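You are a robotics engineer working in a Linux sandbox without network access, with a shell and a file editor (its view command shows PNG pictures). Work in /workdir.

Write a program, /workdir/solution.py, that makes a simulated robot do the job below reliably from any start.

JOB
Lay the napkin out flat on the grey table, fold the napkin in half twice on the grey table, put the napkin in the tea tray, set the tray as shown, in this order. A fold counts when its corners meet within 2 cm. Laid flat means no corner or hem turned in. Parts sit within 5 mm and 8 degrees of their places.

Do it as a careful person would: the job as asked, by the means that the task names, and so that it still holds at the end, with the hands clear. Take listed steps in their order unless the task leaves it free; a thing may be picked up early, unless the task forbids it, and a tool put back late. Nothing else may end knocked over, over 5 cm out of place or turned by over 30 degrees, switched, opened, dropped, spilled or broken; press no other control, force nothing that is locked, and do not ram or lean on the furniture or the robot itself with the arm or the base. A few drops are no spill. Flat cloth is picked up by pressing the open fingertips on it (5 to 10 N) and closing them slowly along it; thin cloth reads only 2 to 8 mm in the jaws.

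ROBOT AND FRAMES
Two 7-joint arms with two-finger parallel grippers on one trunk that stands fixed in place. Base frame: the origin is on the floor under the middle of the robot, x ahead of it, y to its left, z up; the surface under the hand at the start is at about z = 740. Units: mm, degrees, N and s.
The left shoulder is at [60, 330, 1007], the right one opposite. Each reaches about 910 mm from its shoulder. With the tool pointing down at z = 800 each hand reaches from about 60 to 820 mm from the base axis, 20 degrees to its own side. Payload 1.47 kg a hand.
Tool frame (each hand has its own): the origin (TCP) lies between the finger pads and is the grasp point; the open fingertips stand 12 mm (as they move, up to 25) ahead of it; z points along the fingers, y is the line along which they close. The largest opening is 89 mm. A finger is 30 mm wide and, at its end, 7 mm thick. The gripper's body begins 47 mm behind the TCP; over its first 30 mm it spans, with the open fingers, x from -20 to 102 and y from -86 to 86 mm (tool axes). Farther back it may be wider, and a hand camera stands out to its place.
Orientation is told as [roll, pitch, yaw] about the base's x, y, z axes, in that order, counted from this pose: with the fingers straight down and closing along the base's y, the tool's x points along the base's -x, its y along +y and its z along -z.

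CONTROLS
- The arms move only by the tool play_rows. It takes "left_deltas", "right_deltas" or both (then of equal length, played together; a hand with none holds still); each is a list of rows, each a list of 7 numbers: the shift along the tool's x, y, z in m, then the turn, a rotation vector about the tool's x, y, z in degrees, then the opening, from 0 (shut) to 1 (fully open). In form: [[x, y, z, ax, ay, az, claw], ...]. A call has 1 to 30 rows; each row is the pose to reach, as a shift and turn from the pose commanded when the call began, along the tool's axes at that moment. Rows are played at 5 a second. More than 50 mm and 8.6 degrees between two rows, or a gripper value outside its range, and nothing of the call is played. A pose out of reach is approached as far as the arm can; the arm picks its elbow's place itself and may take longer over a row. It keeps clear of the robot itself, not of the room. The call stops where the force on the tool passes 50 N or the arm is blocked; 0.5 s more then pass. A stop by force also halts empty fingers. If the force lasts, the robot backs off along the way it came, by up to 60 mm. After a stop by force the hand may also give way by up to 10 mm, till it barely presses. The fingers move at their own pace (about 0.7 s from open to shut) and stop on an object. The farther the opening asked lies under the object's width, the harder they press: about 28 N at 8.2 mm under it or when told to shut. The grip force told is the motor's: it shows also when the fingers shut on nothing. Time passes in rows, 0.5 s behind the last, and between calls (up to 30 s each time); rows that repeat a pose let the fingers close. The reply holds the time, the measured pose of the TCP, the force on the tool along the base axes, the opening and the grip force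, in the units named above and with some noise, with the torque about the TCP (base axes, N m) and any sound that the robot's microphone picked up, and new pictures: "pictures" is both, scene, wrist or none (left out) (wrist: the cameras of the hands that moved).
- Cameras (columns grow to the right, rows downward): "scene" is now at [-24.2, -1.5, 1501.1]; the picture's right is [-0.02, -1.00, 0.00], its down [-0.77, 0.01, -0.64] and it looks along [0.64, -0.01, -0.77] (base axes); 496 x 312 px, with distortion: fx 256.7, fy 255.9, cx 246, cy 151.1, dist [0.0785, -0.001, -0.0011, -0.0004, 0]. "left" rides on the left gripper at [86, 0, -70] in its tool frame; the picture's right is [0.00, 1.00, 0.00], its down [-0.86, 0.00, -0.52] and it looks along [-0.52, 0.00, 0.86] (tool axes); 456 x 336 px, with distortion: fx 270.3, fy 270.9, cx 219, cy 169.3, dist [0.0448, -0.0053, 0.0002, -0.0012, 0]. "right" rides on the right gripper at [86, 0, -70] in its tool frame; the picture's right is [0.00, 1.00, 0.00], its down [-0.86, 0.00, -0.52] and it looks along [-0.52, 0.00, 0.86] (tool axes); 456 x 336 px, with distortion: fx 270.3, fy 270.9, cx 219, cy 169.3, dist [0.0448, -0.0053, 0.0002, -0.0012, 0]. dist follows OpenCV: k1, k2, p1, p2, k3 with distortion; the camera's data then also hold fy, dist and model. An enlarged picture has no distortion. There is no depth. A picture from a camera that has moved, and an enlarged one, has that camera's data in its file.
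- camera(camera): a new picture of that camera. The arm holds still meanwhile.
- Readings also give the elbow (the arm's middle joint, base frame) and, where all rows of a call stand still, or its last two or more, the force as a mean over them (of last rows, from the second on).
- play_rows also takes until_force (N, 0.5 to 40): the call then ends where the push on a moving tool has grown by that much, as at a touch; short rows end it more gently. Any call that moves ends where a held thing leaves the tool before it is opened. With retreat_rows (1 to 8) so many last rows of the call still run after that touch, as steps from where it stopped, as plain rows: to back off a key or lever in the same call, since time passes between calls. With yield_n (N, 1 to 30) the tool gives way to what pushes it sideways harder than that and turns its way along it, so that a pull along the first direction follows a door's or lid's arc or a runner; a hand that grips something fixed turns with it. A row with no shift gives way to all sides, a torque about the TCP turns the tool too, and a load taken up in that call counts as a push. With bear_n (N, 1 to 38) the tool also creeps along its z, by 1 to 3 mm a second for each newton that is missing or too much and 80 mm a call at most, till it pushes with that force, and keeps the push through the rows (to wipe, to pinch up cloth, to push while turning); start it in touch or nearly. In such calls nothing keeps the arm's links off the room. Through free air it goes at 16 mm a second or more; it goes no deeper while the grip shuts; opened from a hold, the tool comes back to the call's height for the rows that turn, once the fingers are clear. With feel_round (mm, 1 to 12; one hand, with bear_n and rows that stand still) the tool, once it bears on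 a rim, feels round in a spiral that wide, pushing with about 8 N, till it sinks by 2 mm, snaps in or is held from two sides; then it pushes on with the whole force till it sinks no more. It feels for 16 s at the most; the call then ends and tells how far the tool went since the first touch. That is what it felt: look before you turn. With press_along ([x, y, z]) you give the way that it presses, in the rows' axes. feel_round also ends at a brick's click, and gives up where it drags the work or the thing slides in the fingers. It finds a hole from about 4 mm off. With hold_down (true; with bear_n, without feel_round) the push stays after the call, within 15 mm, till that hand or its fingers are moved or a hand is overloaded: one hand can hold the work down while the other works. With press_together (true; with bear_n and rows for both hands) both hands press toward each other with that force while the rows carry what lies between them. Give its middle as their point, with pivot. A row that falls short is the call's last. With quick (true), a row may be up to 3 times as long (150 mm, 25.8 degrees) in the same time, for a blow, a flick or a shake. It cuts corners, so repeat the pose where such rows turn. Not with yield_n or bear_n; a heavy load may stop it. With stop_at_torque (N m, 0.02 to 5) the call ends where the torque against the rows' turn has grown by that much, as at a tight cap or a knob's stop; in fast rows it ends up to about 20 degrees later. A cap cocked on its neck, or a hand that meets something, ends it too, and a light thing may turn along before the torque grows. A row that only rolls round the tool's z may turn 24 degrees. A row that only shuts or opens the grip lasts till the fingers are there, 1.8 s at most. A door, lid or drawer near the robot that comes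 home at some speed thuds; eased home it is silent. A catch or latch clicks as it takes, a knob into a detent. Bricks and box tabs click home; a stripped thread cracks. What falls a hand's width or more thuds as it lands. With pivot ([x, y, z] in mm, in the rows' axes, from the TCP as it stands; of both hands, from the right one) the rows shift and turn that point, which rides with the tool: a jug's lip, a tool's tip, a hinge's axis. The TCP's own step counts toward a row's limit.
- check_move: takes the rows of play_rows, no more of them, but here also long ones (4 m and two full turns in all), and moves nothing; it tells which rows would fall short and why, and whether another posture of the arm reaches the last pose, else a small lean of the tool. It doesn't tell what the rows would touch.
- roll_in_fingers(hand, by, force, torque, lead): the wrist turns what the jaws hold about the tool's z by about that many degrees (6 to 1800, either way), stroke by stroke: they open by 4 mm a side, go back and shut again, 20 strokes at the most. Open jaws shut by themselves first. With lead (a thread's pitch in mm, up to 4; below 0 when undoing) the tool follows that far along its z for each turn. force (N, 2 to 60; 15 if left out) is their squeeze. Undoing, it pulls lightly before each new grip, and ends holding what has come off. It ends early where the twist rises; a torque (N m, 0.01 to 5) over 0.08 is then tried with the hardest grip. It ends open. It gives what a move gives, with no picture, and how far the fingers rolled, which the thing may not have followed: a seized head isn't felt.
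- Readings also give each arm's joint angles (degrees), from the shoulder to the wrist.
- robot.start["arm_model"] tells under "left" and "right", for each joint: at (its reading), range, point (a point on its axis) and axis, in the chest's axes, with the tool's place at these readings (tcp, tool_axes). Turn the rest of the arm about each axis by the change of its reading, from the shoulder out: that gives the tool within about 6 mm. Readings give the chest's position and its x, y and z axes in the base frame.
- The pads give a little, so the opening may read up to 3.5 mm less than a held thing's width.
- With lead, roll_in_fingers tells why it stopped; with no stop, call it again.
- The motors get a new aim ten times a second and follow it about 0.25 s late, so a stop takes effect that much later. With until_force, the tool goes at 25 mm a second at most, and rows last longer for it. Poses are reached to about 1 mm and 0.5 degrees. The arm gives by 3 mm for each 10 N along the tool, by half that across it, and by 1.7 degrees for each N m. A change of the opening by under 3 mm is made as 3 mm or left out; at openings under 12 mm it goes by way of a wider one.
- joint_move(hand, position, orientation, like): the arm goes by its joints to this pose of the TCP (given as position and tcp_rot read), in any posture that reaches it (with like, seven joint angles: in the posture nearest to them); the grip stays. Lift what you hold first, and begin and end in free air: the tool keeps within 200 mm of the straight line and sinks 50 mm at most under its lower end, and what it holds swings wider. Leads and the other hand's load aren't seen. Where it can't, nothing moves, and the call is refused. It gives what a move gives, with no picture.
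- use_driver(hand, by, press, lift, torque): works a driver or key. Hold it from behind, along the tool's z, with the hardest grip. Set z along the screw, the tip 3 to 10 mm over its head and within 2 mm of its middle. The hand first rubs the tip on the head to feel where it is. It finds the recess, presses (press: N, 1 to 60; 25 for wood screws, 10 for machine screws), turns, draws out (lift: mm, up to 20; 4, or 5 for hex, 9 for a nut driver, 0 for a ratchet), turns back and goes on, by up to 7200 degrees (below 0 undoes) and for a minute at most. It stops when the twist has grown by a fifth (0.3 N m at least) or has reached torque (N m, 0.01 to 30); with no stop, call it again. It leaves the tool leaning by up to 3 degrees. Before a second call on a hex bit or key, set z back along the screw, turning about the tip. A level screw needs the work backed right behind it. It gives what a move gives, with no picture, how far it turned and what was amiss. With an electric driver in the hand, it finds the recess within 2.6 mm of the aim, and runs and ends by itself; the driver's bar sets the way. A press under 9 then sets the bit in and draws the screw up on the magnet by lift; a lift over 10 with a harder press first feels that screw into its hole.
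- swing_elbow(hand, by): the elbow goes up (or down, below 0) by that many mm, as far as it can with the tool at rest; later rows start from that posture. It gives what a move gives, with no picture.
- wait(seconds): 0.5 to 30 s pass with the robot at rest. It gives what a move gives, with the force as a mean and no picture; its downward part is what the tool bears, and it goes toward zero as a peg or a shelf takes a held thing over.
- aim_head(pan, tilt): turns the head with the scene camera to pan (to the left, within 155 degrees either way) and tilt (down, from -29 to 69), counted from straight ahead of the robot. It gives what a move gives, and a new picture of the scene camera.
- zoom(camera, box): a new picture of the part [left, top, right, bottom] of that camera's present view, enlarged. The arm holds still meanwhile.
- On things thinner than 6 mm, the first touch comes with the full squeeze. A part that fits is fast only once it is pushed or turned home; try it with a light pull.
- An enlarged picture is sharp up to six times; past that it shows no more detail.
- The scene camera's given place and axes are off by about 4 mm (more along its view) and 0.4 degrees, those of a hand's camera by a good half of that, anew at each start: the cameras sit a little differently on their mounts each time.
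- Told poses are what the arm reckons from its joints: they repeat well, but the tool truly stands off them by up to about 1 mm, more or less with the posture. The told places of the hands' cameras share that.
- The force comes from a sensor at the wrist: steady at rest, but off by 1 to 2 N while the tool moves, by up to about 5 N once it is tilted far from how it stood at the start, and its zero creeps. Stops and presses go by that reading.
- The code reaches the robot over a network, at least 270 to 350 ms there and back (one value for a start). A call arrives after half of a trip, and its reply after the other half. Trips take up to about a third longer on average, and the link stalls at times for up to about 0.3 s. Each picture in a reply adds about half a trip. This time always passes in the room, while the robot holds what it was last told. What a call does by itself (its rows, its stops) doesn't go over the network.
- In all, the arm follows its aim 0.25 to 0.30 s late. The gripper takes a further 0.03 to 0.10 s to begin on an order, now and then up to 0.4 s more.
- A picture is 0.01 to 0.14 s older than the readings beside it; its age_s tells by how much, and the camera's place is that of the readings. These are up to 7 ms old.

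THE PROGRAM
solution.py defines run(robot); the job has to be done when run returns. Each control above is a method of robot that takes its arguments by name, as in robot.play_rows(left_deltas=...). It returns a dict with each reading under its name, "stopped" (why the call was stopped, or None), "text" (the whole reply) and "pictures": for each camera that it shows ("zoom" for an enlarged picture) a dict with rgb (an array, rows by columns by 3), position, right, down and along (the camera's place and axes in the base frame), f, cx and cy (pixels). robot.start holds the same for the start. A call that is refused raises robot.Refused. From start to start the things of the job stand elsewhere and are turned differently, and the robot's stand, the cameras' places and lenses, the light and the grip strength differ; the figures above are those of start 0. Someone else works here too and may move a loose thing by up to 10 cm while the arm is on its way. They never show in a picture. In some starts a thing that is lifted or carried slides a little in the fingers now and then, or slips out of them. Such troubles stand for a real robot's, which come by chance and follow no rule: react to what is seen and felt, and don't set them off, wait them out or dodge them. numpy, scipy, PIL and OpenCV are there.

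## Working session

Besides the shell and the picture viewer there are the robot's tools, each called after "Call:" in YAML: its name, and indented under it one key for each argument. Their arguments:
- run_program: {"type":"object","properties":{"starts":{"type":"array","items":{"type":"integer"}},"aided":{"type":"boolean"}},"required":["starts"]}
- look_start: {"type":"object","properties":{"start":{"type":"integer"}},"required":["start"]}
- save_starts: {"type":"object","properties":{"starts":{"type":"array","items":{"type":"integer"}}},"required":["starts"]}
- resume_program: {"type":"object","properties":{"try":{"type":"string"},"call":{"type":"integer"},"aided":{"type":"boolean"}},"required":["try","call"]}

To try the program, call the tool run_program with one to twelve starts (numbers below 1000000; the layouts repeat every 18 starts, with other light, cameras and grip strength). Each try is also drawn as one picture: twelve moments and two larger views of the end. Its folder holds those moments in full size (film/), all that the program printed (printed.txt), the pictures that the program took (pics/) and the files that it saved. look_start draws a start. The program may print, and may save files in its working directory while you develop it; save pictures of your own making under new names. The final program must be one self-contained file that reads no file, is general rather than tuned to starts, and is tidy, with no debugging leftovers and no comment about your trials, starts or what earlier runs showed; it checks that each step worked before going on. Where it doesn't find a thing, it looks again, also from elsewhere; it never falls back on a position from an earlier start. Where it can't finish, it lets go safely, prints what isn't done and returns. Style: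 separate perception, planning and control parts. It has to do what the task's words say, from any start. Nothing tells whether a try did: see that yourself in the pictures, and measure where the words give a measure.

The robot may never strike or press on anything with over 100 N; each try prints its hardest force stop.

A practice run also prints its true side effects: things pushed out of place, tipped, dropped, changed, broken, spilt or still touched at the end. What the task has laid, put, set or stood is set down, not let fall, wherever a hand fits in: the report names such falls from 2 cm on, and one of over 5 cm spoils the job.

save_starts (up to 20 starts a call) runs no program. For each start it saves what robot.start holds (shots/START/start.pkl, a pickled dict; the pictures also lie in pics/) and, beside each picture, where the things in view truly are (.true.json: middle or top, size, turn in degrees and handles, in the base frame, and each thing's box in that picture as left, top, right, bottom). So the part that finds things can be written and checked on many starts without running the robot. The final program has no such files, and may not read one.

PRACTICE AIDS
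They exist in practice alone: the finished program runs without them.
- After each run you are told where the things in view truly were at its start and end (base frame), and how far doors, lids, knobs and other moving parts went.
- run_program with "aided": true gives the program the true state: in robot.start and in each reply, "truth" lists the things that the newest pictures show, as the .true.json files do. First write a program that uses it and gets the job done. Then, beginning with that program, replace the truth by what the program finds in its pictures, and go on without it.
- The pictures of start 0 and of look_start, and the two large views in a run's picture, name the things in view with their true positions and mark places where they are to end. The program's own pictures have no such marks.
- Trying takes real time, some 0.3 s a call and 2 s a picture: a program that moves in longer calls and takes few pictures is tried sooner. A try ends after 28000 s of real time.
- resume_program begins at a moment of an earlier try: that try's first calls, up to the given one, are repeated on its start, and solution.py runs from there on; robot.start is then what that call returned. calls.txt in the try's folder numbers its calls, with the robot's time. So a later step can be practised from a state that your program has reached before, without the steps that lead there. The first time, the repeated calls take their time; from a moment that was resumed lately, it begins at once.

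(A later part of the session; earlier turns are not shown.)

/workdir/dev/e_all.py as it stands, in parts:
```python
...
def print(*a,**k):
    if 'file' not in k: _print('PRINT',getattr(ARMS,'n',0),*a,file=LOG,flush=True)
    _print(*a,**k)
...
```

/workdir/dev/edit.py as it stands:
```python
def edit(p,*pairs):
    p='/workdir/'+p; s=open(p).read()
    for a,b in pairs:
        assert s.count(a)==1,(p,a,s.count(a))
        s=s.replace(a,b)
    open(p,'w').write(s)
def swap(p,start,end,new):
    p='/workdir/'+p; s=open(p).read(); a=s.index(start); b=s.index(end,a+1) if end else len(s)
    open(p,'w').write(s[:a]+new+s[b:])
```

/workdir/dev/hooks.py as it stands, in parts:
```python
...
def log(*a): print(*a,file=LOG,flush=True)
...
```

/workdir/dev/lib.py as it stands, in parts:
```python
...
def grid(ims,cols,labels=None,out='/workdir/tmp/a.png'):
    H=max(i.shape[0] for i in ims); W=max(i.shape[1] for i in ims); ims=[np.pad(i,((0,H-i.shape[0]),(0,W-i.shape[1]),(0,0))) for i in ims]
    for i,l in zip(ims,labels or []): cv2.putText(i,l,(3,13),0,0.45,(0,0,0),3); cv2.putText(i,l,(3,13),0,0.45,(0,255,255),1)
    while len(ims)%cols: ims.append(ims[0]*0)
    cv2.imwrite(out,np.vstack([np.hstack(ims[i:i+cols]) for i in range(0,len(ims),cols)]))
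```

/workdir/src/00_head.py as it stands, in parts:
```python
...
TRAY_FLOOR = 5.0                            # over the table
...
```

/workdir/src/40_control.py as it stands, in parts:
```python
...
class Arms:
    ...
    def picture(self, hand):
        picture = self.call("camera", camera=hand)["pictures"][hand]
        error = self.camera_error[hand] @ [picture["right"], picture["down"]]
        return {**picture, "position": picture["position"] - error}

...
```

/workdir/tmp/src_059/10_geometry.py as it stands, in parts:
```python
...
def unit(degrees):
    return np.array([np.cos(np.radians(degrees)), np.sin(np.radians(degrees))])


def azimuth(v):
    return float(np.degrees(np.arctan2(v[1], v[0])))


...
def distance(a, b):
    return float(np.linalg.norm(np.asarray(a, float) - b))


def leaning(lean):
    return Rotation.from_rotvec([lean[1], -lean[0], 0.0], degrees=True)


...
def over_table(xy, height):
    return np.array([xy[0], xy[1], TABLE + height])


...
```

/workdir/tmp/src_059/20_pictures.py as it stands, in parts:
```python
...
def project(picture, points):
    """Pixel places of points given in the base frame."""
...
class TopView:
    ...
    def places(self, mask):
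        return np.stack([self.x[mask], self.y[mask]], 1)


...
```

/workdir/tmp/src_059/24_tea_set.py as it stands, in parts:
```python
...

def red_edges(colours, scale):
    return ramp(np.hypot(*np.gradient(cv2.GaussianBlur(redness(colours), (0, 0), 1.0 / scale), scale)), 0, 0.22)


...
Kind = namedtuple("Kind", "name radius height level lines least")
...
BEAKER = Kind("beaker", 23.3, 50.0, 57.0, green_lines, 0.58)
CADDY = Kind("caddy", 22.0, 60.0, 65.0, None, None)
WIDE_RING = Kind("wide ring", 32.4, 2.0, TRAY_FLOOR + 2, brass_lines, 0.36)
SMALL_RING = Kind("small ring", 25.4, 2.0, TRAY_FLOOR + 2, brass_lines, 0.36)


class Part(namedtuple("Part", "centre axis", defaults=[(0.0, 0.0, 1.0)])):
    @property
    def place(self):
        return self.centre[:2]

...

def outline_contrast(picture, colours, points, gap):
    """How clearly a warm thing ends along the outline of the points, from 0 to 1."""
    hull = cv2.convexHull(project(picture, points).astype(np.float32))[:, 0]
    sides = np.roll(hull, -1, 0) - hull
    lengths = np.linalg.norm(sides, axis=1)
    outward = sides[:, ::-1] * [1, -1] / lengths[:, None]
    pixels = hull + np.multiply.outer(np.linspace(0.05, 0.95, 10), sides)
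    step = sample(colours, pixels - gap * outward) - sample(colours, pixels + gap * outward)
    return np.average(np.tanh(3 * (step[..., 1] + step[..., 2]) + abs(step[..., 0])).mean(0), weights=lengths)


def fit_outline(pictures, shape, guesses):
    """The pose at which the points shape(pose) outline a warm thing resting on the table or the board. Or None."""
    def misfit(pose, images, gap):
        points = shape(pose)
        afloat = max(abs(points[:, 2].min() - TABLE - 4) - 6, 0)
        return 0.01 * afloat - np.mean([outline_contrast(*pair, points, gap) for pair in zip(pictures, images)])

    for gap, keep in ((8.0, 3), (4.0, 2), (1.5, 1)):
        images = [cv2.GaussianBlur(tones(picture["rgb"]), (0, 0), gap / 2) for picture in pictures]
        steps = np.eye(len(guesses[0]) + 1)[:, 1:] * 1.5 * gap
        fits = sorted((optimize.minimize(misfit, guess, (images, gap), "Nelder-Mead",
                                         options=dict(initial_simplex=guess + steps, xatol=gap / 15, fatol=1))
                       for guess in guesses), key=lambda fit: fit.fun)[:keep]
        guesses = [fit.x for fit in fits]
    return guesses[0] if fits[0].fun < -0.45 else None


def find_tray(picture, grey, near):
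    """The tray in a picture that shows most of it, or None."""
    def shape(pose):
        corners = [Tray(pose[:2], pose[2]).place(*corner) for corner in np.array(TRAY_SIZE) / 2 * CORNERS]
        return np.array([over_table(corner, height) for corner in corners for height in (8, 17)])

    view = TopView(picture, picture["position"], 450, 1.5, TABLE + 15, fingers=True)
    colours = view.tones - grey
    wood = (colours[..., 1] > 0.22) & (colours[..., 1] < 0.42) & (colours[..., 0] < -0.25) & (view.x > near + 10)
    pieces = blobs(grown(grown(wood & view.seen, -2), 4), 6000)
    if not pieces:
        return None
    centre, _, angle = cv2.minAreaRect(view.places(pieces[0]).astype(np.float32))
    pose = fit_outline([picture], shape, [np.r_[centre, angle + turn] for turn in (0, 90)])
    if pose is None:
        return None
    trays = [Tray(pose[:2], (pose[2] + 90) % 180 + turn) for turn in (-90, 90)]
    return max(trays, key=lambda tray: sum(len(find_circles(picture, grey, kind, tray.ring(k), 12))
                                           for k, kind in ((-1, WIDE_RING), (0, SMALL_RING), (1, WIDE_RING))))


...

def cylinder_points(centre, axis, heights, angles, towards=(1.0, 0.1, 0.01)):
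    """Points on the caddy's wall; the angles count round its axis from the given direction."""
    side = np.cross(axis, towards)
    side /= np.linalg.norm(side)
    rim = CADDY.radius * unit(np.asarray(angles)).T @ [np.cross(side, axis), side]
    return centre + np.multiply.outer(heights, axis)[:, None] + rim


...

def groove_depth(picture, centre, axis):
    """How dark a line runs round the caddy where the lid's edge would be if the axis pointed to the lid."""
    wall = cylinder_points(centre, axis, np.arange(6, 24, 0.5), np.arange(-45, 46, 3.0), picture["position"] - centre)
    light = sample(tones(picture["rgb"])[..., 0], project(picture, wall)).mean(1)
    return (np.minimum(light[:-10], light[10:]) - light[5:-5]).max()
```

```bash
cd /workdir; cat dev/hooks.py; echo -----; cat dev/e1.py; echo -----; cat dev/e_all.py; echo ----; cat dev/lib.py dev/sum.sh dev/logs.sh; for k in 243 244 245 246 247 248 249 250 251 253; do echo == $k; grep -E "FELL|VIEWS|EXC|Failed|Slipped" runs/066_start$k/log.txt | cut -c1-200 | tail -8; done
```

```text
# ---- development hooks ----
import pickle,time
np.set_printoptions(precision=1,suppress=True,linewidth=200)
LOG=open('log.txt','a')
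def log(*a): print(*a,file=LOG,flush=True)
_i=Arms.__init__
def _ini(s,r):
    _i(s,r); s.opening={h:0.0 if s.readings[h+'_grip_force']>10 else s.width(h) for h in HANDS}
Arms.__init__=_ini
_call=Arms.call
def call(s,c,**k):
    s.n=getattr(s,'n',0)+1
    r=_call(s,c,**k)
    if r.get('stopped') and 'as much as was asked' not in r['stopped']: log('STOPPED',s.n,r['stopped'])
    for l in r['text'].split('\n'):
        if 'reach' in l or 'sound' in l or 'heard' in l: log('NOTE',s.n,l[:170])
    return r
Arms.call=call
def truth(a,name): return [t for t in a.readings.get('truth',[]) if t['name']==name]
def tc(a):
    t=truth(a,'napkin'); return np.array(t[0]['own_corners']) if t else np.zeros((4,3))
def rel(a,tag):
    t=truth(a,'napkin')
    log(tag,'n',getattr(a,'n',0),'t',a.readings['time'],*([(tc(a)-[0,0,740]).astype(int).tolist(),t[0]['lies_open'],t[0]['top_z']] if t else []),'w',a.width('left'),a.width('right'))
def show(a,h,tag=''):
    st=a.readings; log(tag,h,'n',getattr(a,'n',0),a.measured(h),'F',st[h+'_ft_force'],'w',a.width(h),'j',np.round(st[h+'_joint angles']).astype(int).tolist())
_look=NapkinWork.look
def look(s,*a,**k):
    _look(s,*a,**k); rel(s.arms,'look'); S=s.sheet; c=s.cloth
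    log('sheet',S.centre,S.size,round(S.angle,1),round(S.worst_gap,1),round(max(S.bluntness),1),c.whole,S.white_side)
    pickle.dump(dict(pic=c.view.picture,truth=s.arms.readings.get('truth')),open(f'look_{s.arms.n:03d}.pkl','wb'))
NapkinWork.look=look
def after(cls,name):
    f=getattr(cls,name)
    def g(s,*a,**k):
        r=f(s,*a,**k); rel(s.arms,name+(' '+str(r) if isinstance(r,(bool,np.bool_)) else '')); return r
    setattr(cls,name,g)
def true_lane(a):
    ys=[t['centre'][1]+(175 if t['name'] in('cup board',) else 168 if t['name']=='tea tray' else 30) for t in a.readings['truth'] if 'centre' in t and t['name'] not in('napkin','tea tray leaflet')]
    return max(max(ys)+28+147,70)
def guarded(f):
    def run(robot):
        import traceback
        try: f(robot)
        except Exception: log(traceback.format_exc()[-600:]); print('EXC')
    return run
def start_no():
    import os
    return int(os.getcwd().split('start')[-1])
def gaps(a,tag=''):
    C=tc(a); D=np.linalg.norm(C[:,None]-C[None],axis=2)
    if D.max()<100: log('GAPS'+tag,round(D.max(),1),(C-C[C[:,2].argmin()]).astype(int).tolist()); return
    D[np.eye(4)>0]=999; o=np.argsort(-C[:,1]); lo=[i for i in (0,3)]
    log('GAPS'+tag,D.min(1)[[o[0],o[-1]]],[(C[i]-C[D[i].argmin()]).astype(int).tolist() for i in lo])
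def true_room(a):
    T=truth(a,'grey table')[0]['top']; near=T[0]-339.5
    return Room(near,min(near+385,850),true_lane(a)-147,T[1]+600)
def parts(a):
    T=a.readings.get('truth',[]); tr=[t for t in T if t['name']=='tea tray' and 'centre' in t]
    return [(t['name'].split()[-1][0],[int(v) for v in t['centre']],t['tilt']) for t in T if t['name'] in('red saucer','green tea beaker','copper tea caddy')]
def traced(cls,name,fmt=lambda r:''):
    f=getattr(cls,name)
    def g(s,*a,**k):
        r=f(s,*a,**k); log(name,'n',s.arms.n,'t',s.arms.readings['time'],*[x.name for x in a if isinstance(x,Kind)],fmt(r),'w',s.arms.width('right')); return r
    setattr(cls,name,g)
traced(TrayWork,'locate',lambda r:f'{r[0].centre} {r[0].tilt:.0f}')
traced(TrayWork,'pick',lambda r:round(r,1)); traced(TrayWork,'carry',str); traced(TrayWork,'stand_up'); traced(TrayWork,'set_part'); traced(TrayWork,'survey',str)
_pic=Arms.picture
def pic(s,c):
    p=_pic(s,c); pickle.dump(dict(pic=p,truth=s.readings.get('truth')),open(f'pic_{s.n:03d}.pkl','wb')); return p
Arms.picture=pic
for m in ('scoop','lift_pack','hand_over','lay_in'): after(NapkinWork,m)
_ov=overlength
OV=[]
def overlength(p,place,sheet,inward):
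    r=_ov(p,place,sheet,inward); OV.append(r); return r
_un=NapkinWork.unevenness
def true_asym(s,grips):
    C=tc(s.arms); out=[]
    for h in HANDS:
        q=s.arms.measured(h)[:2]; c=C[np.argsort(np.linalg.norm(C[:,:2]-q,axis=1))[:2]]; d=(c[:,:2]-q)@s.sheet.normals[0]
        out.append(d.sum()+(np.sign(d)*(c[:,2]-741)*0.3).sum())
    return np.array(out)
def un(s,grips):
    OV.clear(); r=_un(s,grips); T=true_asym(s,grips)
    log('ASYM',s.arms.n,'true',T.round(),'seen',[o if o is None else round(o) for o in OV],'w',s.arms.width('left'),s.arms.width('right')); return r
NapkinWork.unevenness=un
def zoom(a,centre,half=130):
    p=a.scene; c=project(p,np.array(centre,float)); d=np.linalg.norm(np.array(centre)-p['position']); r=half*p['f']/d
    a.call('zoom',camera='scene',box=[int(max(c[0]-1.4*r,0)),int(max(c[1]-r,0)),int(min(c[0]+1.4*r,495)),int(min(c[1]+r,311))])
    log('zoom',a.n,(tc(a)-[0,0,740]).astype(int).tolist())
-----
RNG=np.random.default_rng(start_no())
def tru(a): return [t for t in a.readings['truth'] if t['name']=='green tea beaker']
def views(w,place):
    a=w.arms; pose=view_from_above(place); a.go('right',pose); w.picture(); n1=a.n
    a.go("right", tcp_at(over_table(place, 140), pose[3], pose[4:6] * 0.1 + lean_to_reach("right", over_table(place, 120)), FULL_OPEN)); w.picture()
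    log('VIEWS',n1,a.n,*place.round())
@guarded
def run(robot):
    a=Arms(robot); room=true_room(a); a.swing('left',PARKED['left']); w=TrayWork(a,room); w.find_tray()
    for k in (1,-1): w.set_part(SAUCER,k)
    places=w.survey(lambda:w.loose(BEAKER,1),'beaker')
    for i,(place,ring) in enumerate(zip(places,(1,-1))):
        part,picture=w.locate(BEAKER,place); goal=w.tray.ring(ring)
        others=[p for ps in w.parts.values() for p in ps if distance(p,part.place)>35]
        h=grasp_heading(BEAKER,part.place,0,others,partial(ground_heights,picture,w.grey)); d=w.pick(BEAKER,part.place,h,0,16)
        held=lambda p,h,lean=0: opened(holding(BEAKER,p,80+d,h,lean),37)
        s=RNG.uniform(0.2,0.85); p=part.place+s*(goal-part.place)
        with suppress(Slipped):
            if i==0:
                q=part.place+(s+0.15)*(goal-part.place)
                a.go('right',held(part.place,h),held(p,h),opened(held(q,h),70),opened(held(q,h),70),step=35)
            else:
                p=p+[0,RNG.uniform(-60,200)]; h=RNG.uniform(-60,90)
                a.go('right',held(part.place,h),held(p,h,50),held(p,h,50),opened(held(p,h,50),70),opened(held(p,h,50),70),step=35)
        a.call('wait',seconds=3)
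        w.survey(lambda:1,'x'); log('SURVEY',a.n)
        T=tru(a); t=min(T,key=lambda t:distance(t['centre'][:2],p)); log('FELL',i,t['centre'],t['tilt'],len(T))
        views(w,np.array(t['centre'][:2])+RNG.uniform(-10,10,2))
-----
def wrapm(cls,name,post):
    f=getattr(cls,name)
    def g(s,*a,**k):
        try: return f(s,*a,**k)
        finally: post(s)
    setattr(cls,name,g)
def flat(s): C=tc(s.arms); log('FLAT',s.arms.n,np.round(np.linalg.norm(C-np.roll(C,-1,0),axis=1)),C[:,2]-740)
wrapm(NapkinWork,'flatten',flat)
wrapm(NapkinWork,'fold_once',lambda s:gaps(s.arms,'1'))
wrapm(NapkinWork,'fold_again',lambda s:gaps(s.arms,'2'))
wrapm(NapkinWork,'carry_over',lambda s:log('HANG',(tc(s.arms)-s.arms.pose('right')[:3]+[0,0,25]).astype(int).tolist(),s.arms.width('right')))
def st(s):
    gaps(s.arms,'3'); import shutil; shutil.copy(sorted(__import__('glob').glob('pic_*.pkl'))[-1],f'look_{s.arms.n:03d}.pkl')
wrapm(NapkinWork,'settle',st)
_init=Arms.__init__
def init(s,r):
    global ARMS; ARMS=s; _init(s,r)
Arms.__init__=init
_print=print
def print(*a,**k):
    if 'file' not in k: _print('PRINT',getattr(ARMS,'n',0),*a,file=LOG,flush=True)
    _print(*a,**k)
run=guarded(run)
----
import glob,pickle,sys,os
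exec(''.join(open(f).read() for f in sorted(glob.glob('/workdir/src/*.py'))))
np.set_printoptions(precision=1,suppress=True,linewidth=200)
def up(im): return np.ascontiguousarray(np.swapaxes(im,0,1)[::-1,::-1])
def dot(view,im,p,col=(0,0,255),r=3,th=1): cv2.circle(im,tuple(np.round(view.pixel(p[:2])).astype(int).tolist()),r,col,th)
def grid(ims,cols,labels=None,out='/workdir/tmp/a.png'):
    H=max(i.shape[0] for i in ims); W=max(i.shape[1] for i in ims); ims=[np.pad(i,((0,H-i.shape[0]),(0,W-i.shape[1]),(0,0))) for i in ims]
    for i,l in zip(ims,labels or []): cv2.putText(i,l,(3,13),0,0.45,(0,0,0),3); cv2.putText(i,l,(3,13),0,0.45,(0,255,255),1)
    while len(ims)%cols: ims.append(ims[0]*0)
    cv2.imwrite(out,np.vstack([np.hstack(ims[i:i+cols]) for i in range(0,len(ims),cols)]))
bash /workdir/dev/logs.sh $1 "${2:-^ASYM|^GAPS|^HANG|Failed|Slipped|Error|NOTE|^FLAT}" 135 | grep -v "raise " | tr '\n' ';' | sed 's/;==/\n==/g; s/  */ /g; s/ w [0-9. ]*;/;/g; s/\. / /g; s/\.\]/]/g' | cut -c1-600
#!/bin/bash
# logs.sh RUN pattern [width]
cd /workdir; for d in $(ls -d runs/$1* | sort -t t -k3 -n); do echo "== ${d##*start}"; grep -E "$2" $d/log.txt | cut -c1-${3:-150} | sed 's/, /,/g'; done
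== 243
FELL 0 [484.0, -358.0, 769.0] 89 2
VIEWS 51 53 492.0 -351.0
FELL 1 [397.0, -295.0, 771.0] 163 2
VIEWS 65 67 395.0 -290.0
== 244
FELL 0 [467.0, -396.0, 765.0] 0 2
VIEWS 51 53 466.0 -399.0
    raise Failed(f"the {kind.name} is not in the fingers")
<run_path>.Failed: the beaker is not in the fingers
== 245
FELL 0 [581.0, -337.0, 769.0] 89 2
VIEWS 51 53 580.0 -345.0
FELL 1 [501.0, -254.0, 765.0] 0 2
VIEWS 65 67 508.0 -259.0
== 246
FELL 0 [604.0, -266.0, 774.0] 91 2
VIEWS 51 53 600.0 -260.0
FELL 1 [532.0, -143.0, 764.0] 89 2
VIEWS 65 67 539.0 -134.0
== 247
    raise Slipped("what was held has slipped out")
<run_path>.Slipped: what was held has slipped out
== 248
FELL 0 [570.0, -315.0, 771.0] 56 2
VIEWS 51 53 575.0 -324.0
FELL 1 [469.0, -193.0, 764.0] 89 2
VIEWS 65 67 476.0 -191.0
== 249
    raise Slipped("what was held has slipped out")
<run_path>.Slipped: what was held has slipped out
== 250
    raise Failed(f"the {kind.name} is not in the fingers")
<run_path>.Failed: the saucer is not in the fingers
== 251
    raise Failed(f"a finger met something beside the {kind.name}")
<run_path>.Failed: a finger met something beside the saucer
== 253
    raise Slipped("what was held has slipped out")
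<run_path>.Slipped: what was held has slipped out
```

```bash
cd /workdir; cat > tmp/v1.py <<'E'
exec(open('/workdir/dev/lib.py').read())
import re
ims=[];labs=[]
for k in (243,245,246,248):
    d=f'runs/066_start{k}'
    L=open(d+'/log.txt').read()
    for s,v in zip(re.findall(r'SURVEY (\d+)',L),re.findall(r'VIEWS (\d+) (\d+)',L)):
        for n in (v[0],v[1]):
            p=pickle.load(open(f'{d}/pic_{int(n):03d}.pkl','rb'))
            ims.append(np.ascontiguousarray(p['pic']['rgb'][...,::-1])); labs.append(f'{k} {n}')
grid(ims,4,labs)
E
python3 tmp/v1.py; for k in 247 249 253 251 250; do echo == $k; grep -v "^ \|Trace" runs/066_start$k/log.txt | cut -c1-170 | tail -6; done
```

```text
== 247
locate n 9 t 16.4 saucer [ 495.7 -145. ] 0 w 88.8
pick n 12 t 28.4 saucer 11.8 w 57.5
STOPPED 13 stopped in row 12 (right hand): the held thing left the tool; the commanded pose is now the measured one
arms.go("right", held(part.place, heading, CARRY_HEIGHT), held(goal, facing, CARRY_HEIGHT), step=35)
<run_path>.Slipped: what was held has slipped out

== 249
locate n 9 t 16.1 saucer [ 399.1 -193.2] 0 w 88.8
pick n 12 t 28.7 saucer 11.4 w 57.9
STOPPED 13 stopped in row 11 (right hand): the held thing left the tool; the commanded pose is now the measured one
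arms.go("right", held(part.place, heading, CARRY_HEIGHT), held(goal, facing, CARRY_HEIGHT), step=35)
<run_path>.Slipped: what was held has slipped out

== 253
locate n 9 t 15.6 saucer [ 447.9 -284.4] 0 w 89.0
pick n 12 t 27.0 saucer 10.6 w 57.9
STOPPED 13 stopped in row 11 (right hand): the held thing left the tool; the commanded pose is now the measured one
arms.go("right", held(part.place, heading, CARRY_HEIGHT), held(goal, facing, CARRY_HEIGHT), step=35)
<run_path>.Slipped: what was held has slipped out

== 251
pick n 40 t 93.3 saucer 10.9 w 58.5
carry n 46 t 105.6 saucer None w 66.5
locate n 48 t 107.7 saucer [ 482.1 -222.2] 0 w 88.7
g(name,'n',s.arms.n,'t',s.arms.readings['time'],*[x.name for x in a if isinstance(x,Kind)],fmt(r),'w',s.arms.width('right')); return r
<run_path>.Failed: a finger met something beside the saucer

== 250
survey n 3 t 7.3 Tray(centre=array([ 600.2, -365. ]), row=np.float64(4.186438359917247)) w 88.9
survey n 5 t 9.3 [array([ 462.9, -112.4]), array([ 392.4, -295.4])] w 88.9
locate n 9 t 15.5 saucer [ 461.2 -110.4] 0 w 88.9
nd)],fmt(r),'w',s.arms.width('right')); return r
<run_path>.Failed: the saucer is not in the fingers
```

View /workdir/tmp/a.png

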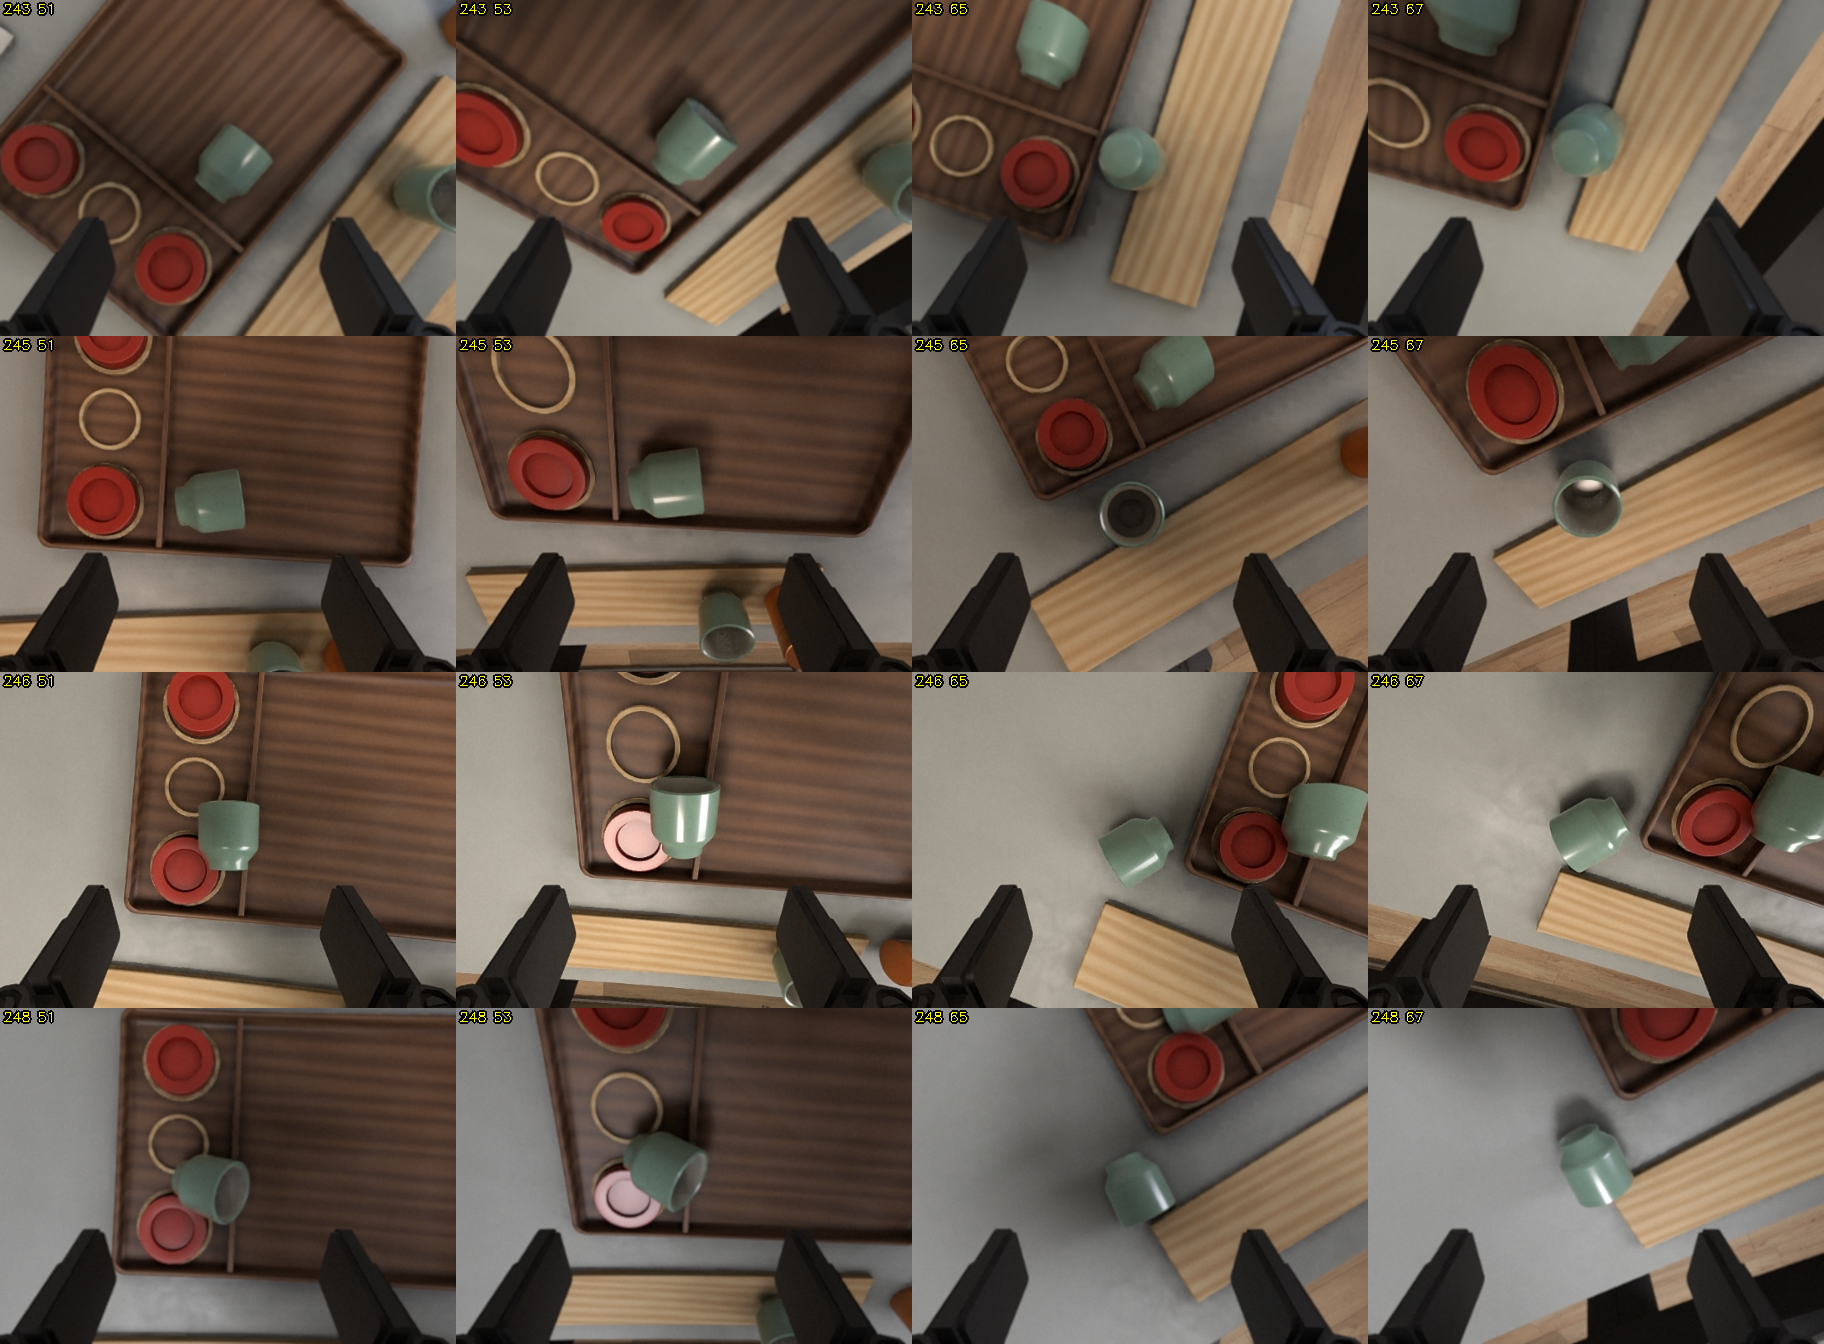

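```bash
cd /workdir; cat > tmp/v1.py <<'E'
exec(open('/workdir/dev/lib.py').read())
ims=[];labs=[]
d='runs/066_start251'
for f in sorted(glob.glob(d+'/pic_*.pkl'))[-6:]:
    p=pickle.load(open(f,'rb'))
    ims.append(np.ascontiguousarray(p['pic']['rgb'][...,::-1])); labs.append(f[-7:-4])
    print(f,[(t['centre'],t['tilt']) for t in p['truth'] if t['name']=='red saucer'],[(t['centre'],t['yaw']) for t in p['truth'] if t['name']=='tea tray' and 'centre' in t])
grid(ims,3,labs)
E
python3 tmp/v1.py; cut -c1-150 runs/066_start251/log.txt | grep -v "^ " | head -30; tail -8 runs/066_start251/calls.txt | cut -c1-200; python3 - <<'E'
import pickle,glob
s=pickle.load(open(sorted(glob.glob('/workdir/shots/*/start.pkl'))[0],'rb'))
print([ (j['range']) for j in s['arm_model']['right']['joints']] if 'joints' in s['arm_model']['right'] else s['arm_model']['right'])
E
```

```text
runs/066_start251/pic_031.pkl [([348.0, -123.0, 753.0], 14), ([634.0, -226.0, 752.0], 0)] [([562.0, -336.0, 749.0], -89.0)]
runs/066_start251/pic_033.pkl [([348.0, -123.0, 753.0], 14), ([634.0, -226.0, 752.0], 0)] [([562.0, -336.0, 749.0], -89.0)]
runs/066_start251/pic_035.pkl [([348.0, -123.0, 753.0], 14), ([634.0, -226.0, 752.0], 0)] [([562.0, -336.0, 749.0], -89.0)]
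runs/066_start251/pic_037.pkl [([348.0, -123.0, 753.0], 14), ([634.0, -226.0, 752.0], 0)] [([562.0, -336.0, 749.0], -89.0)]
runs/066_start251/pic_042.pkl [([484.0, -226.0, 833.0], 14), ([634.0, -226.0, 752.0], 0)] [([562.0, -336.0, 749.0], -89.0)]
runs/066_start251/pic_048.pkl [([482.0, -226.0, 754.0], 5), ([634.0, -226.0, 752.0], 0)] [([562.0, -336.0, 749.0], -89.0)]
survey n 3 t 7.5 Tray(centre=array([ 559.4, -331.2]), row=np.float64(0.6793590951420612)) w 88.7
survey n 5 t 9.8 [array([ 338.8, -242.1]), array([ 344.3, -119.6])] w 88.7
locate n 9 t 17.4 saucer [ 343.1 -242.9] 0 w 88.7
pick n 12 t 32.2 saucer 10.8 w 57.6
carry n 18 t 44.9 saucer None w 66.8
locate n 20 t 46.9 saucer [ 626.1 -221.5] 0 w 88.7
pick n 23 t 58.1 saucer 11.7 w 57.6
carry n 29 t 69.0 saucer None w 66.8
locate n 31 t 70.9 saucer [ 631.1 -222.8] 0 w 88.4
set_part n 31 t 70.9 saucer  w 88.4
survey n 33 t 73.8 [array([ 344.4, -119.8])] w 88.4
locate n 37 t 79.7 saucer [ 346.9 -118.9] 0 w 88.4
pick n 40 t 93.3 saucer 10.9 w 58.5
carry n 46 t 105.6 saucer None w 66.5
locate n 48 t 107.7 saucer [ 482.1 -222.2] 0 w 88.7
g(name,'n',s.arms.n,'t',s.arms.readings['time'],*[x.name for x in a if isinstance(x,Kind)],fmt(r),'w',s.arms.width('right')); return r
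<run_path>.Failed: a finger met something beside the saucer

43 98.8 s play_rows
44 101.3 s play_rows
45 103.6 s play_rows
46 105.6 s play_rows
47 107.7 s play_rows
48 108.2 s camera
49 110.7 s play_rows
50 116.0 s play_rows
{'at': [85.31, -23.07, -50.23, 114.13, -17.79, 81.48, -139.83], 'range': [[-175.0, 175.0], [-116.0, 118.0], [-175.0, 175.0], [-3.0, 181.0], [-175.0, 175.0], [-95.0, 178.0], [-175.0, 175.0]], 'point': [[60.0, -330.0, 0.0], [60.0, -330.0, 0.0], [50.6, -444.4, 269.6], [93.4, -417.0, 282.7], [375.9, -209.6, 305.3], [375.9, -209.6, 305.3], [434.1, -160.6, 208.3]], 'axis': [[0.0, 0.0, 1.0], [-0.9966, 0.0818, 0.0], [-0.0321, -0.3906, 0.92], [-0.5797, 0.7571, 0.3013], [0.7562, 0.6376, -0.1474], [-0.6447, 0.7644, -0.0011], [0.0013, -0.0003, -1.0]], 'slides': [False, False, False, False, False, False, False], 'tcp': [434.3, -160.7, 58.5], 'tool_axes': [[-1.0, 0.0005, -0.0013], [0.0005, 1.0, -0.0003], [0.0013, -0.0003, -1.0]]}
```

View /workdir/tmp/a.png

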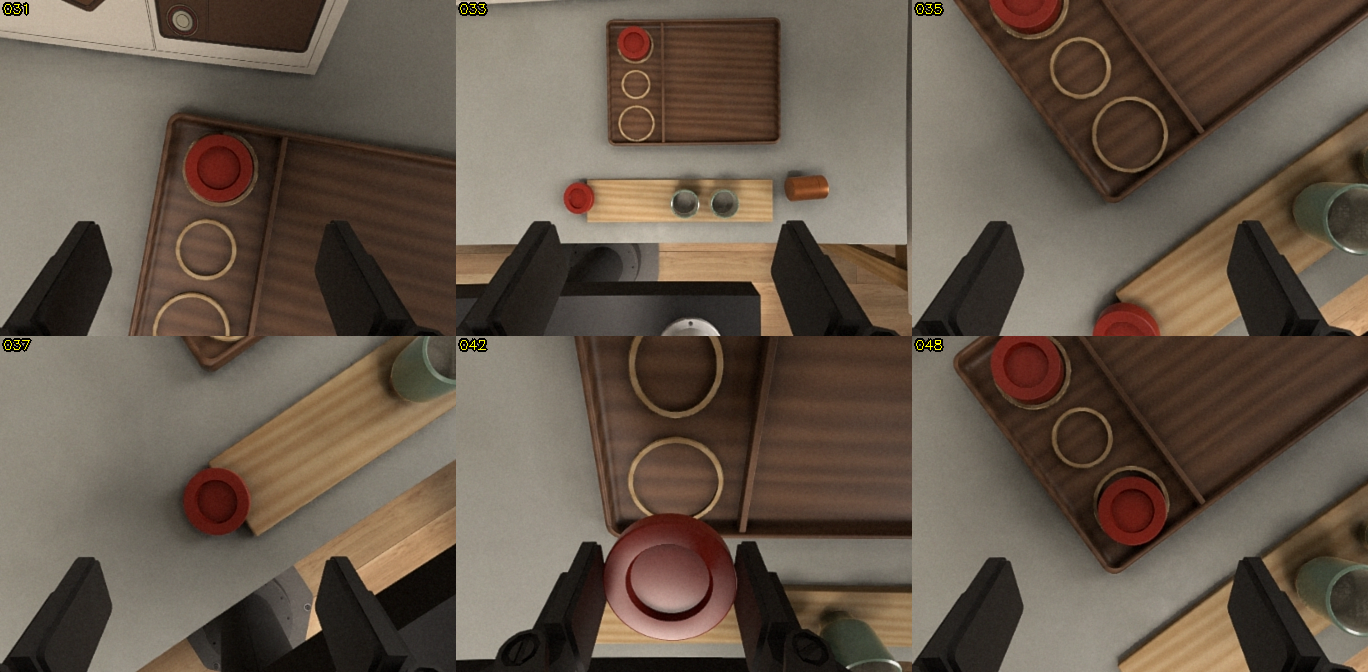

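```bash
cd /workdir; cp -r src tmp/src_066; cat dev/edit.py; cat > tmp/ed.py <<'E'
exec(open('/workdir/dev/edit.py').read())
P='/workdir/src/24_tea_set.py'
edit(P,
('''def red_edges(colours, scale):''','''def is_green(colours):
    return (colours[..., 1] < -0.12) & (colours[..., 2] > 0.04)


def red_edges(colours, scale):'''),
('''SMALL_RING = Kind("small ring", 25.4, 2.0, TRAY_FLOOR + 2, brass_lines, 0.36)
''','''SMALL_RING = Kind("small ring", 25.4, 2.0, TRAY_FLOOR + 2, brass_lines, 0.36)

# The parts that can fall over: their radii at heights over their middle, and how their colour stands out.
WARM, GREEN = (0, 3, 3), (0, -5, 0)
PROFILE = {CADDY: ((-29.3, 22), (29.3, 22)), BEAKER: ((-24.5, 14.5), (-8, 23.3), (24.5, 24.3))}
TINT = {CADDY: WARM, BEAKER: GREEN}
'''),
('''def outline_contrast(picture, colours, points, gap):
    """How clearly a warm thing ends along the outline of the points, from 0 to 1."""''',
'''def outline_contrast(picture, colours, points, tint, gap):
    """How clearly a thing of that tint ends along the outline of the points, from 0 to 1."""'''),
('np.tanh(3 * (step[..., 1] + step[..., 2]) + abs(step[..., 0]))','np.tanh(step @ tint + abs(step[..., 0]))'),
('''def fit_outline(pictures, shape, guesses):
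    """The pose at which the points shape(pose) outline a warm thing resting on the table or the board. Or None."""''',
'''def fit_outline(pictures, shape, tint, guesses):
    """The pose at which the points shape(pose) outline a thing of that tint, on or just over the table. Or None."""'''),
('outline_contrast(*pair, points, gap)','outline_contrast(*pair, points, tint, gap)'),
('fit_outline([picture], shape, [','fit_outline([picture], shape, WARM, ['),
)
swap(P,'def cylinder_points','def groove_depth','''def wall_points(centre, axis, profile, angles, towards=(1.0, 0.1, 0.01)):
    """Points on a round wall; the angles count round its axis from the given direction."""
    side = np.cross(axis, towards)
    side /= np.linalg.norm(side)
    circle = unit(angles).T @ [np.cross(side, axis), side]
    return np.array([centre + height * axis + radius * circle for height, radius in profile])


def find_body(pictures, kind, around):
    """A beaker or the caddy, standing or fallen, from pictures taken at different places. Or None."""
    def shape(pose):
        axis = leaning(pose[3:]).apply([0, 0, 1])
        return wall_points(pose[:3], axis, PROFILE[kind], np.arange(0, 360, 15.0)).reshape(-1, 3)

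    turns = range(0, 180 if kind is CADDY else 360, 45)
    leans = [(0, 0)] + [80 * unit(turn) for turn in turns] + [(170, 0)] * (kind is BEAKER)
    pose = fit_outline(pictures, shape, TINT[kind], [np.r_[over_table(around, 32), lean] for lean in leans])
    if pose is None:
        return None
    centre, axis = pose[:3], leaning(pose[3:]).apply([0, 0, 1])
    if kind is BEAKER:
        return Part(centre, axis)
    if abs(axis[2]) > 0.7:
        return Part(centre, axis * np.sign(axis[2]))
    return Part(centre, max((axis, -axis), key=lambda way: sum(groove_depth(p, centre, way) for p in pictures)))


''')
edit(P,('''    wall = cylinder_points(centre, axis, np.arange(6, 24, 0.5), np.arange(-45, 46, 3.0), picture["position"] - centre)
''','''    profile = [(height, CADDY.radius) for height in np.arange(6, 24, 0.5)]
    wall = wall_points(centre, axis, profile, np.arange(-45, 46, 3.0), picture["position"] - centre)
'''))
E
python3 tmp/ed.py; cat > tmp/v2.py <<'E'
exec(open('/workdir/dev/lib.py').read())
import re,time
ims=[];labs=[]
for k in (243,244,245,246,248):
    d=f'runs/066_start{k}'
    L=open(d+'/log.txt').read()
    for v in re.findall(r'VIEWS (\d+) (\d+) (\S+) (\S+)',L):
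        P=[pickle.load(open(f'{d}/pic_{int(n):03d}.pkl','rb')) for n in v[:2]]
        pl=np.array([float(v[2]),float(v[3])])
        t=min([t for t in P[0]['truth'] if t['name']=='green tea beaker'],key=lambda t:distance(t['centre'][:2],pl))
        t0=time.time(); part=find_body([p['pic'] for p in P],BEAKER,pl)
        print(k,v[0],t['centre'],t['tilt'],t['yaw'],'|',part and (part.centre-t['centre'],round(part.tilt),round(azimuth(part.axis))),round(time.time()-t0,1))
        for p in P:
            im=np.ascontiguousarray(p['pic']['rgb'][...,::-1])
            if part:
                pts=project(p['pic'],wall_points(part.centre,part.axis,PROFILE[BEAKER],np.arange(0,360,15.)).reshape(-1,3))
                c=pts.mean(0).astype(int); im=cv2.resize(im,None,fx=2,fy=2,interpolation=cv2.INTER_CUBIC)
                cv2.polylines(im,[cv2.convexHull((pts*2+.5).round().astype(np.int32))],True,(0,0,255),1)
                im=np.pad(im,((120,120),(120,120),(0,0)))[2*c[1]:2*c[1]+240,2*c[0]:2*c[0]+240]
            ims.append(np.ascontiguousarray(im[:240,:240])); labs.append(f'{k} {v[0]}')
grid(ims,6,labs)
E
python3 tmp/v2.py
```

```text
def edit(p,*pairs):
    p='/workdir/'+p; s=open(p).read()
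    for a,b in pairs:
        assert s.count(a)==1,(p,a,s.count(a))
        s=s.replace(a,b)
    open(p,'w').write(s)
def swap(p,start,end,new):
    p='/workdir/'+p; s=open(p).read(); a=s.index(start); b=s.index(end,a+1) if end else len(s)
    open(p,'w').write(s[:a]+new+s[b:])Traceback (most recent call last):
  File "/workdir/tmp/ed.py", line 3, in <module>
    edit(P,
    ~~~~^^^
    ('''def red_edges(colours, scale):''','''def is_green(colours):
    ^^^^^^^^^^^^^^^^^^^^^^^^^^^^^^^^^^^^^^^^^^^^^^^^^^^^^^^^^^^^^^^
    ...<22 lines>...
    ('fit_outline([picture], shape, [','fit_outline([picture], shape, WARM, ['),
    ^^^^^^^^^^^^^^^^^^^^^^^^^^^^^^^^^^^^^^^^^^^^^^^^^^^^^^^^^^^^^^^^^^^^^^^^^^^^
    )
    ^
  File "<string>", line 2, in edit
FileNotFoundError: [Errno 2] No such file or directory: '/workdir//workdir/src/24_tea_set.py'
Traceback (most recent call last):
  File "/workdir/tmp/v2.py", line 11, in <module>
    t0=time.time(); part=find_body([p['pic'] for p in P],BEAKER,pl)
                         ^^^^^^^^^
NameError: name 'find_body' is not defined. Did you mean: 'find_room'?
```

View /workdir/tmp/a.png

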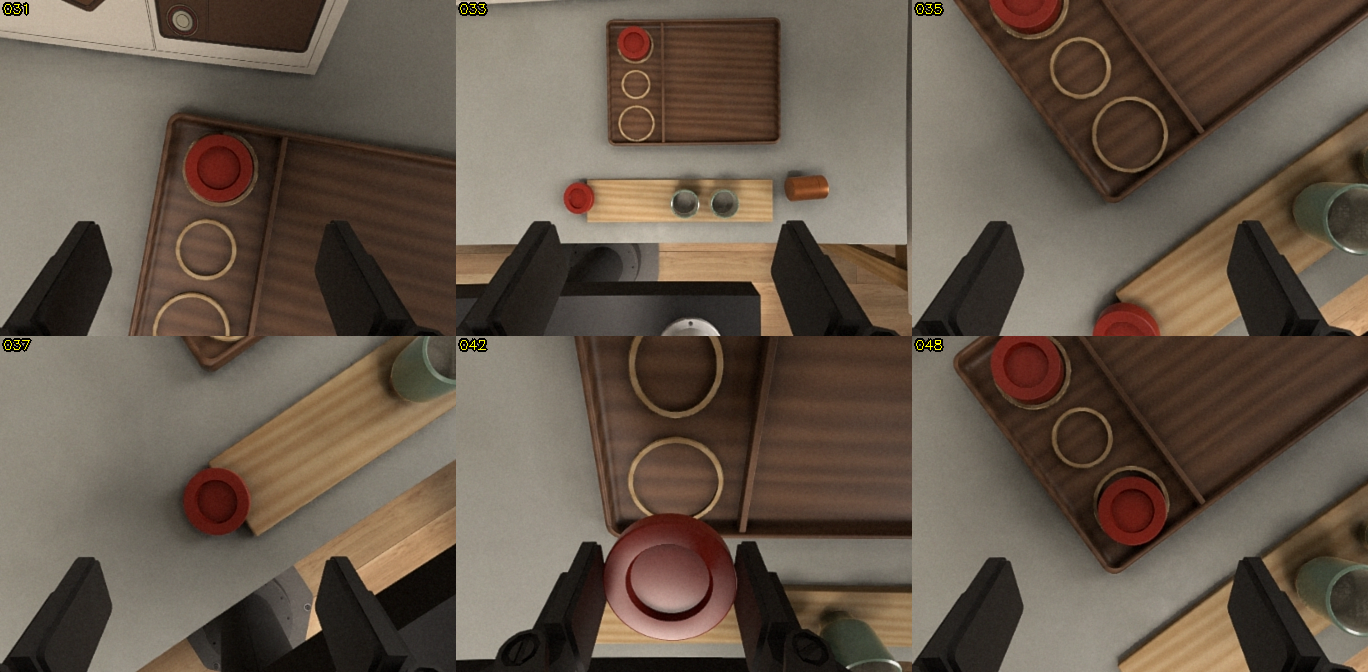

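```bash
cd /workdir; sed -i "s#P='/workdir/src#P='src#" tmp/ed.py; python3 tmp/ed.py && python3 tmp/v2.py
```

```text
243 51 [484.0, -358.0, 769.0] 89 -11.0 | (array([ 1.5, -2.6,  4.8]), 86, -92) 0.8
243 65 [397.0, -295.0, 771.0] 163 -51.0 | (array([ 1.3, -0.9,  2. ]), 162, -174) 0.8
244 51 [467.0, -396.0, 765.0] 0 -90.0 | (array([ 1.9,  2.2, -0.4]), 2, -85) 1.2
245 51 [581.0, -337.0, 769.0] 89 3.0 | (array([-0.4, -0.3,  3.6]), 92, -85) 1.1
245 65 [501.0, -254.0, 765.0] 0 -18.0 | (array([-0. , -1. ,  3.3]), 3, 161) 1.0
246 51 [604.0, -266.0, 774.0] 91 -82.0 | (array([1.1, 0.5, 3.1]), 75, 7) 1.1
246 65 [532.0, -143.0, 764.0] 89 54.0 | (array([0.7, 1.7, 1.6]), 90, 144) 1.0
248 51 [570.0, -315.0, 771.0] 56 -63.0 | (array([ 0.8, -0.6,  3.6]), 55, -106) 0.9
248 65 [469.0, -193.0, 764.0] 89 -96.0 | (array([0. , 0.6, 1.7]), 91, 174) 1.0
```

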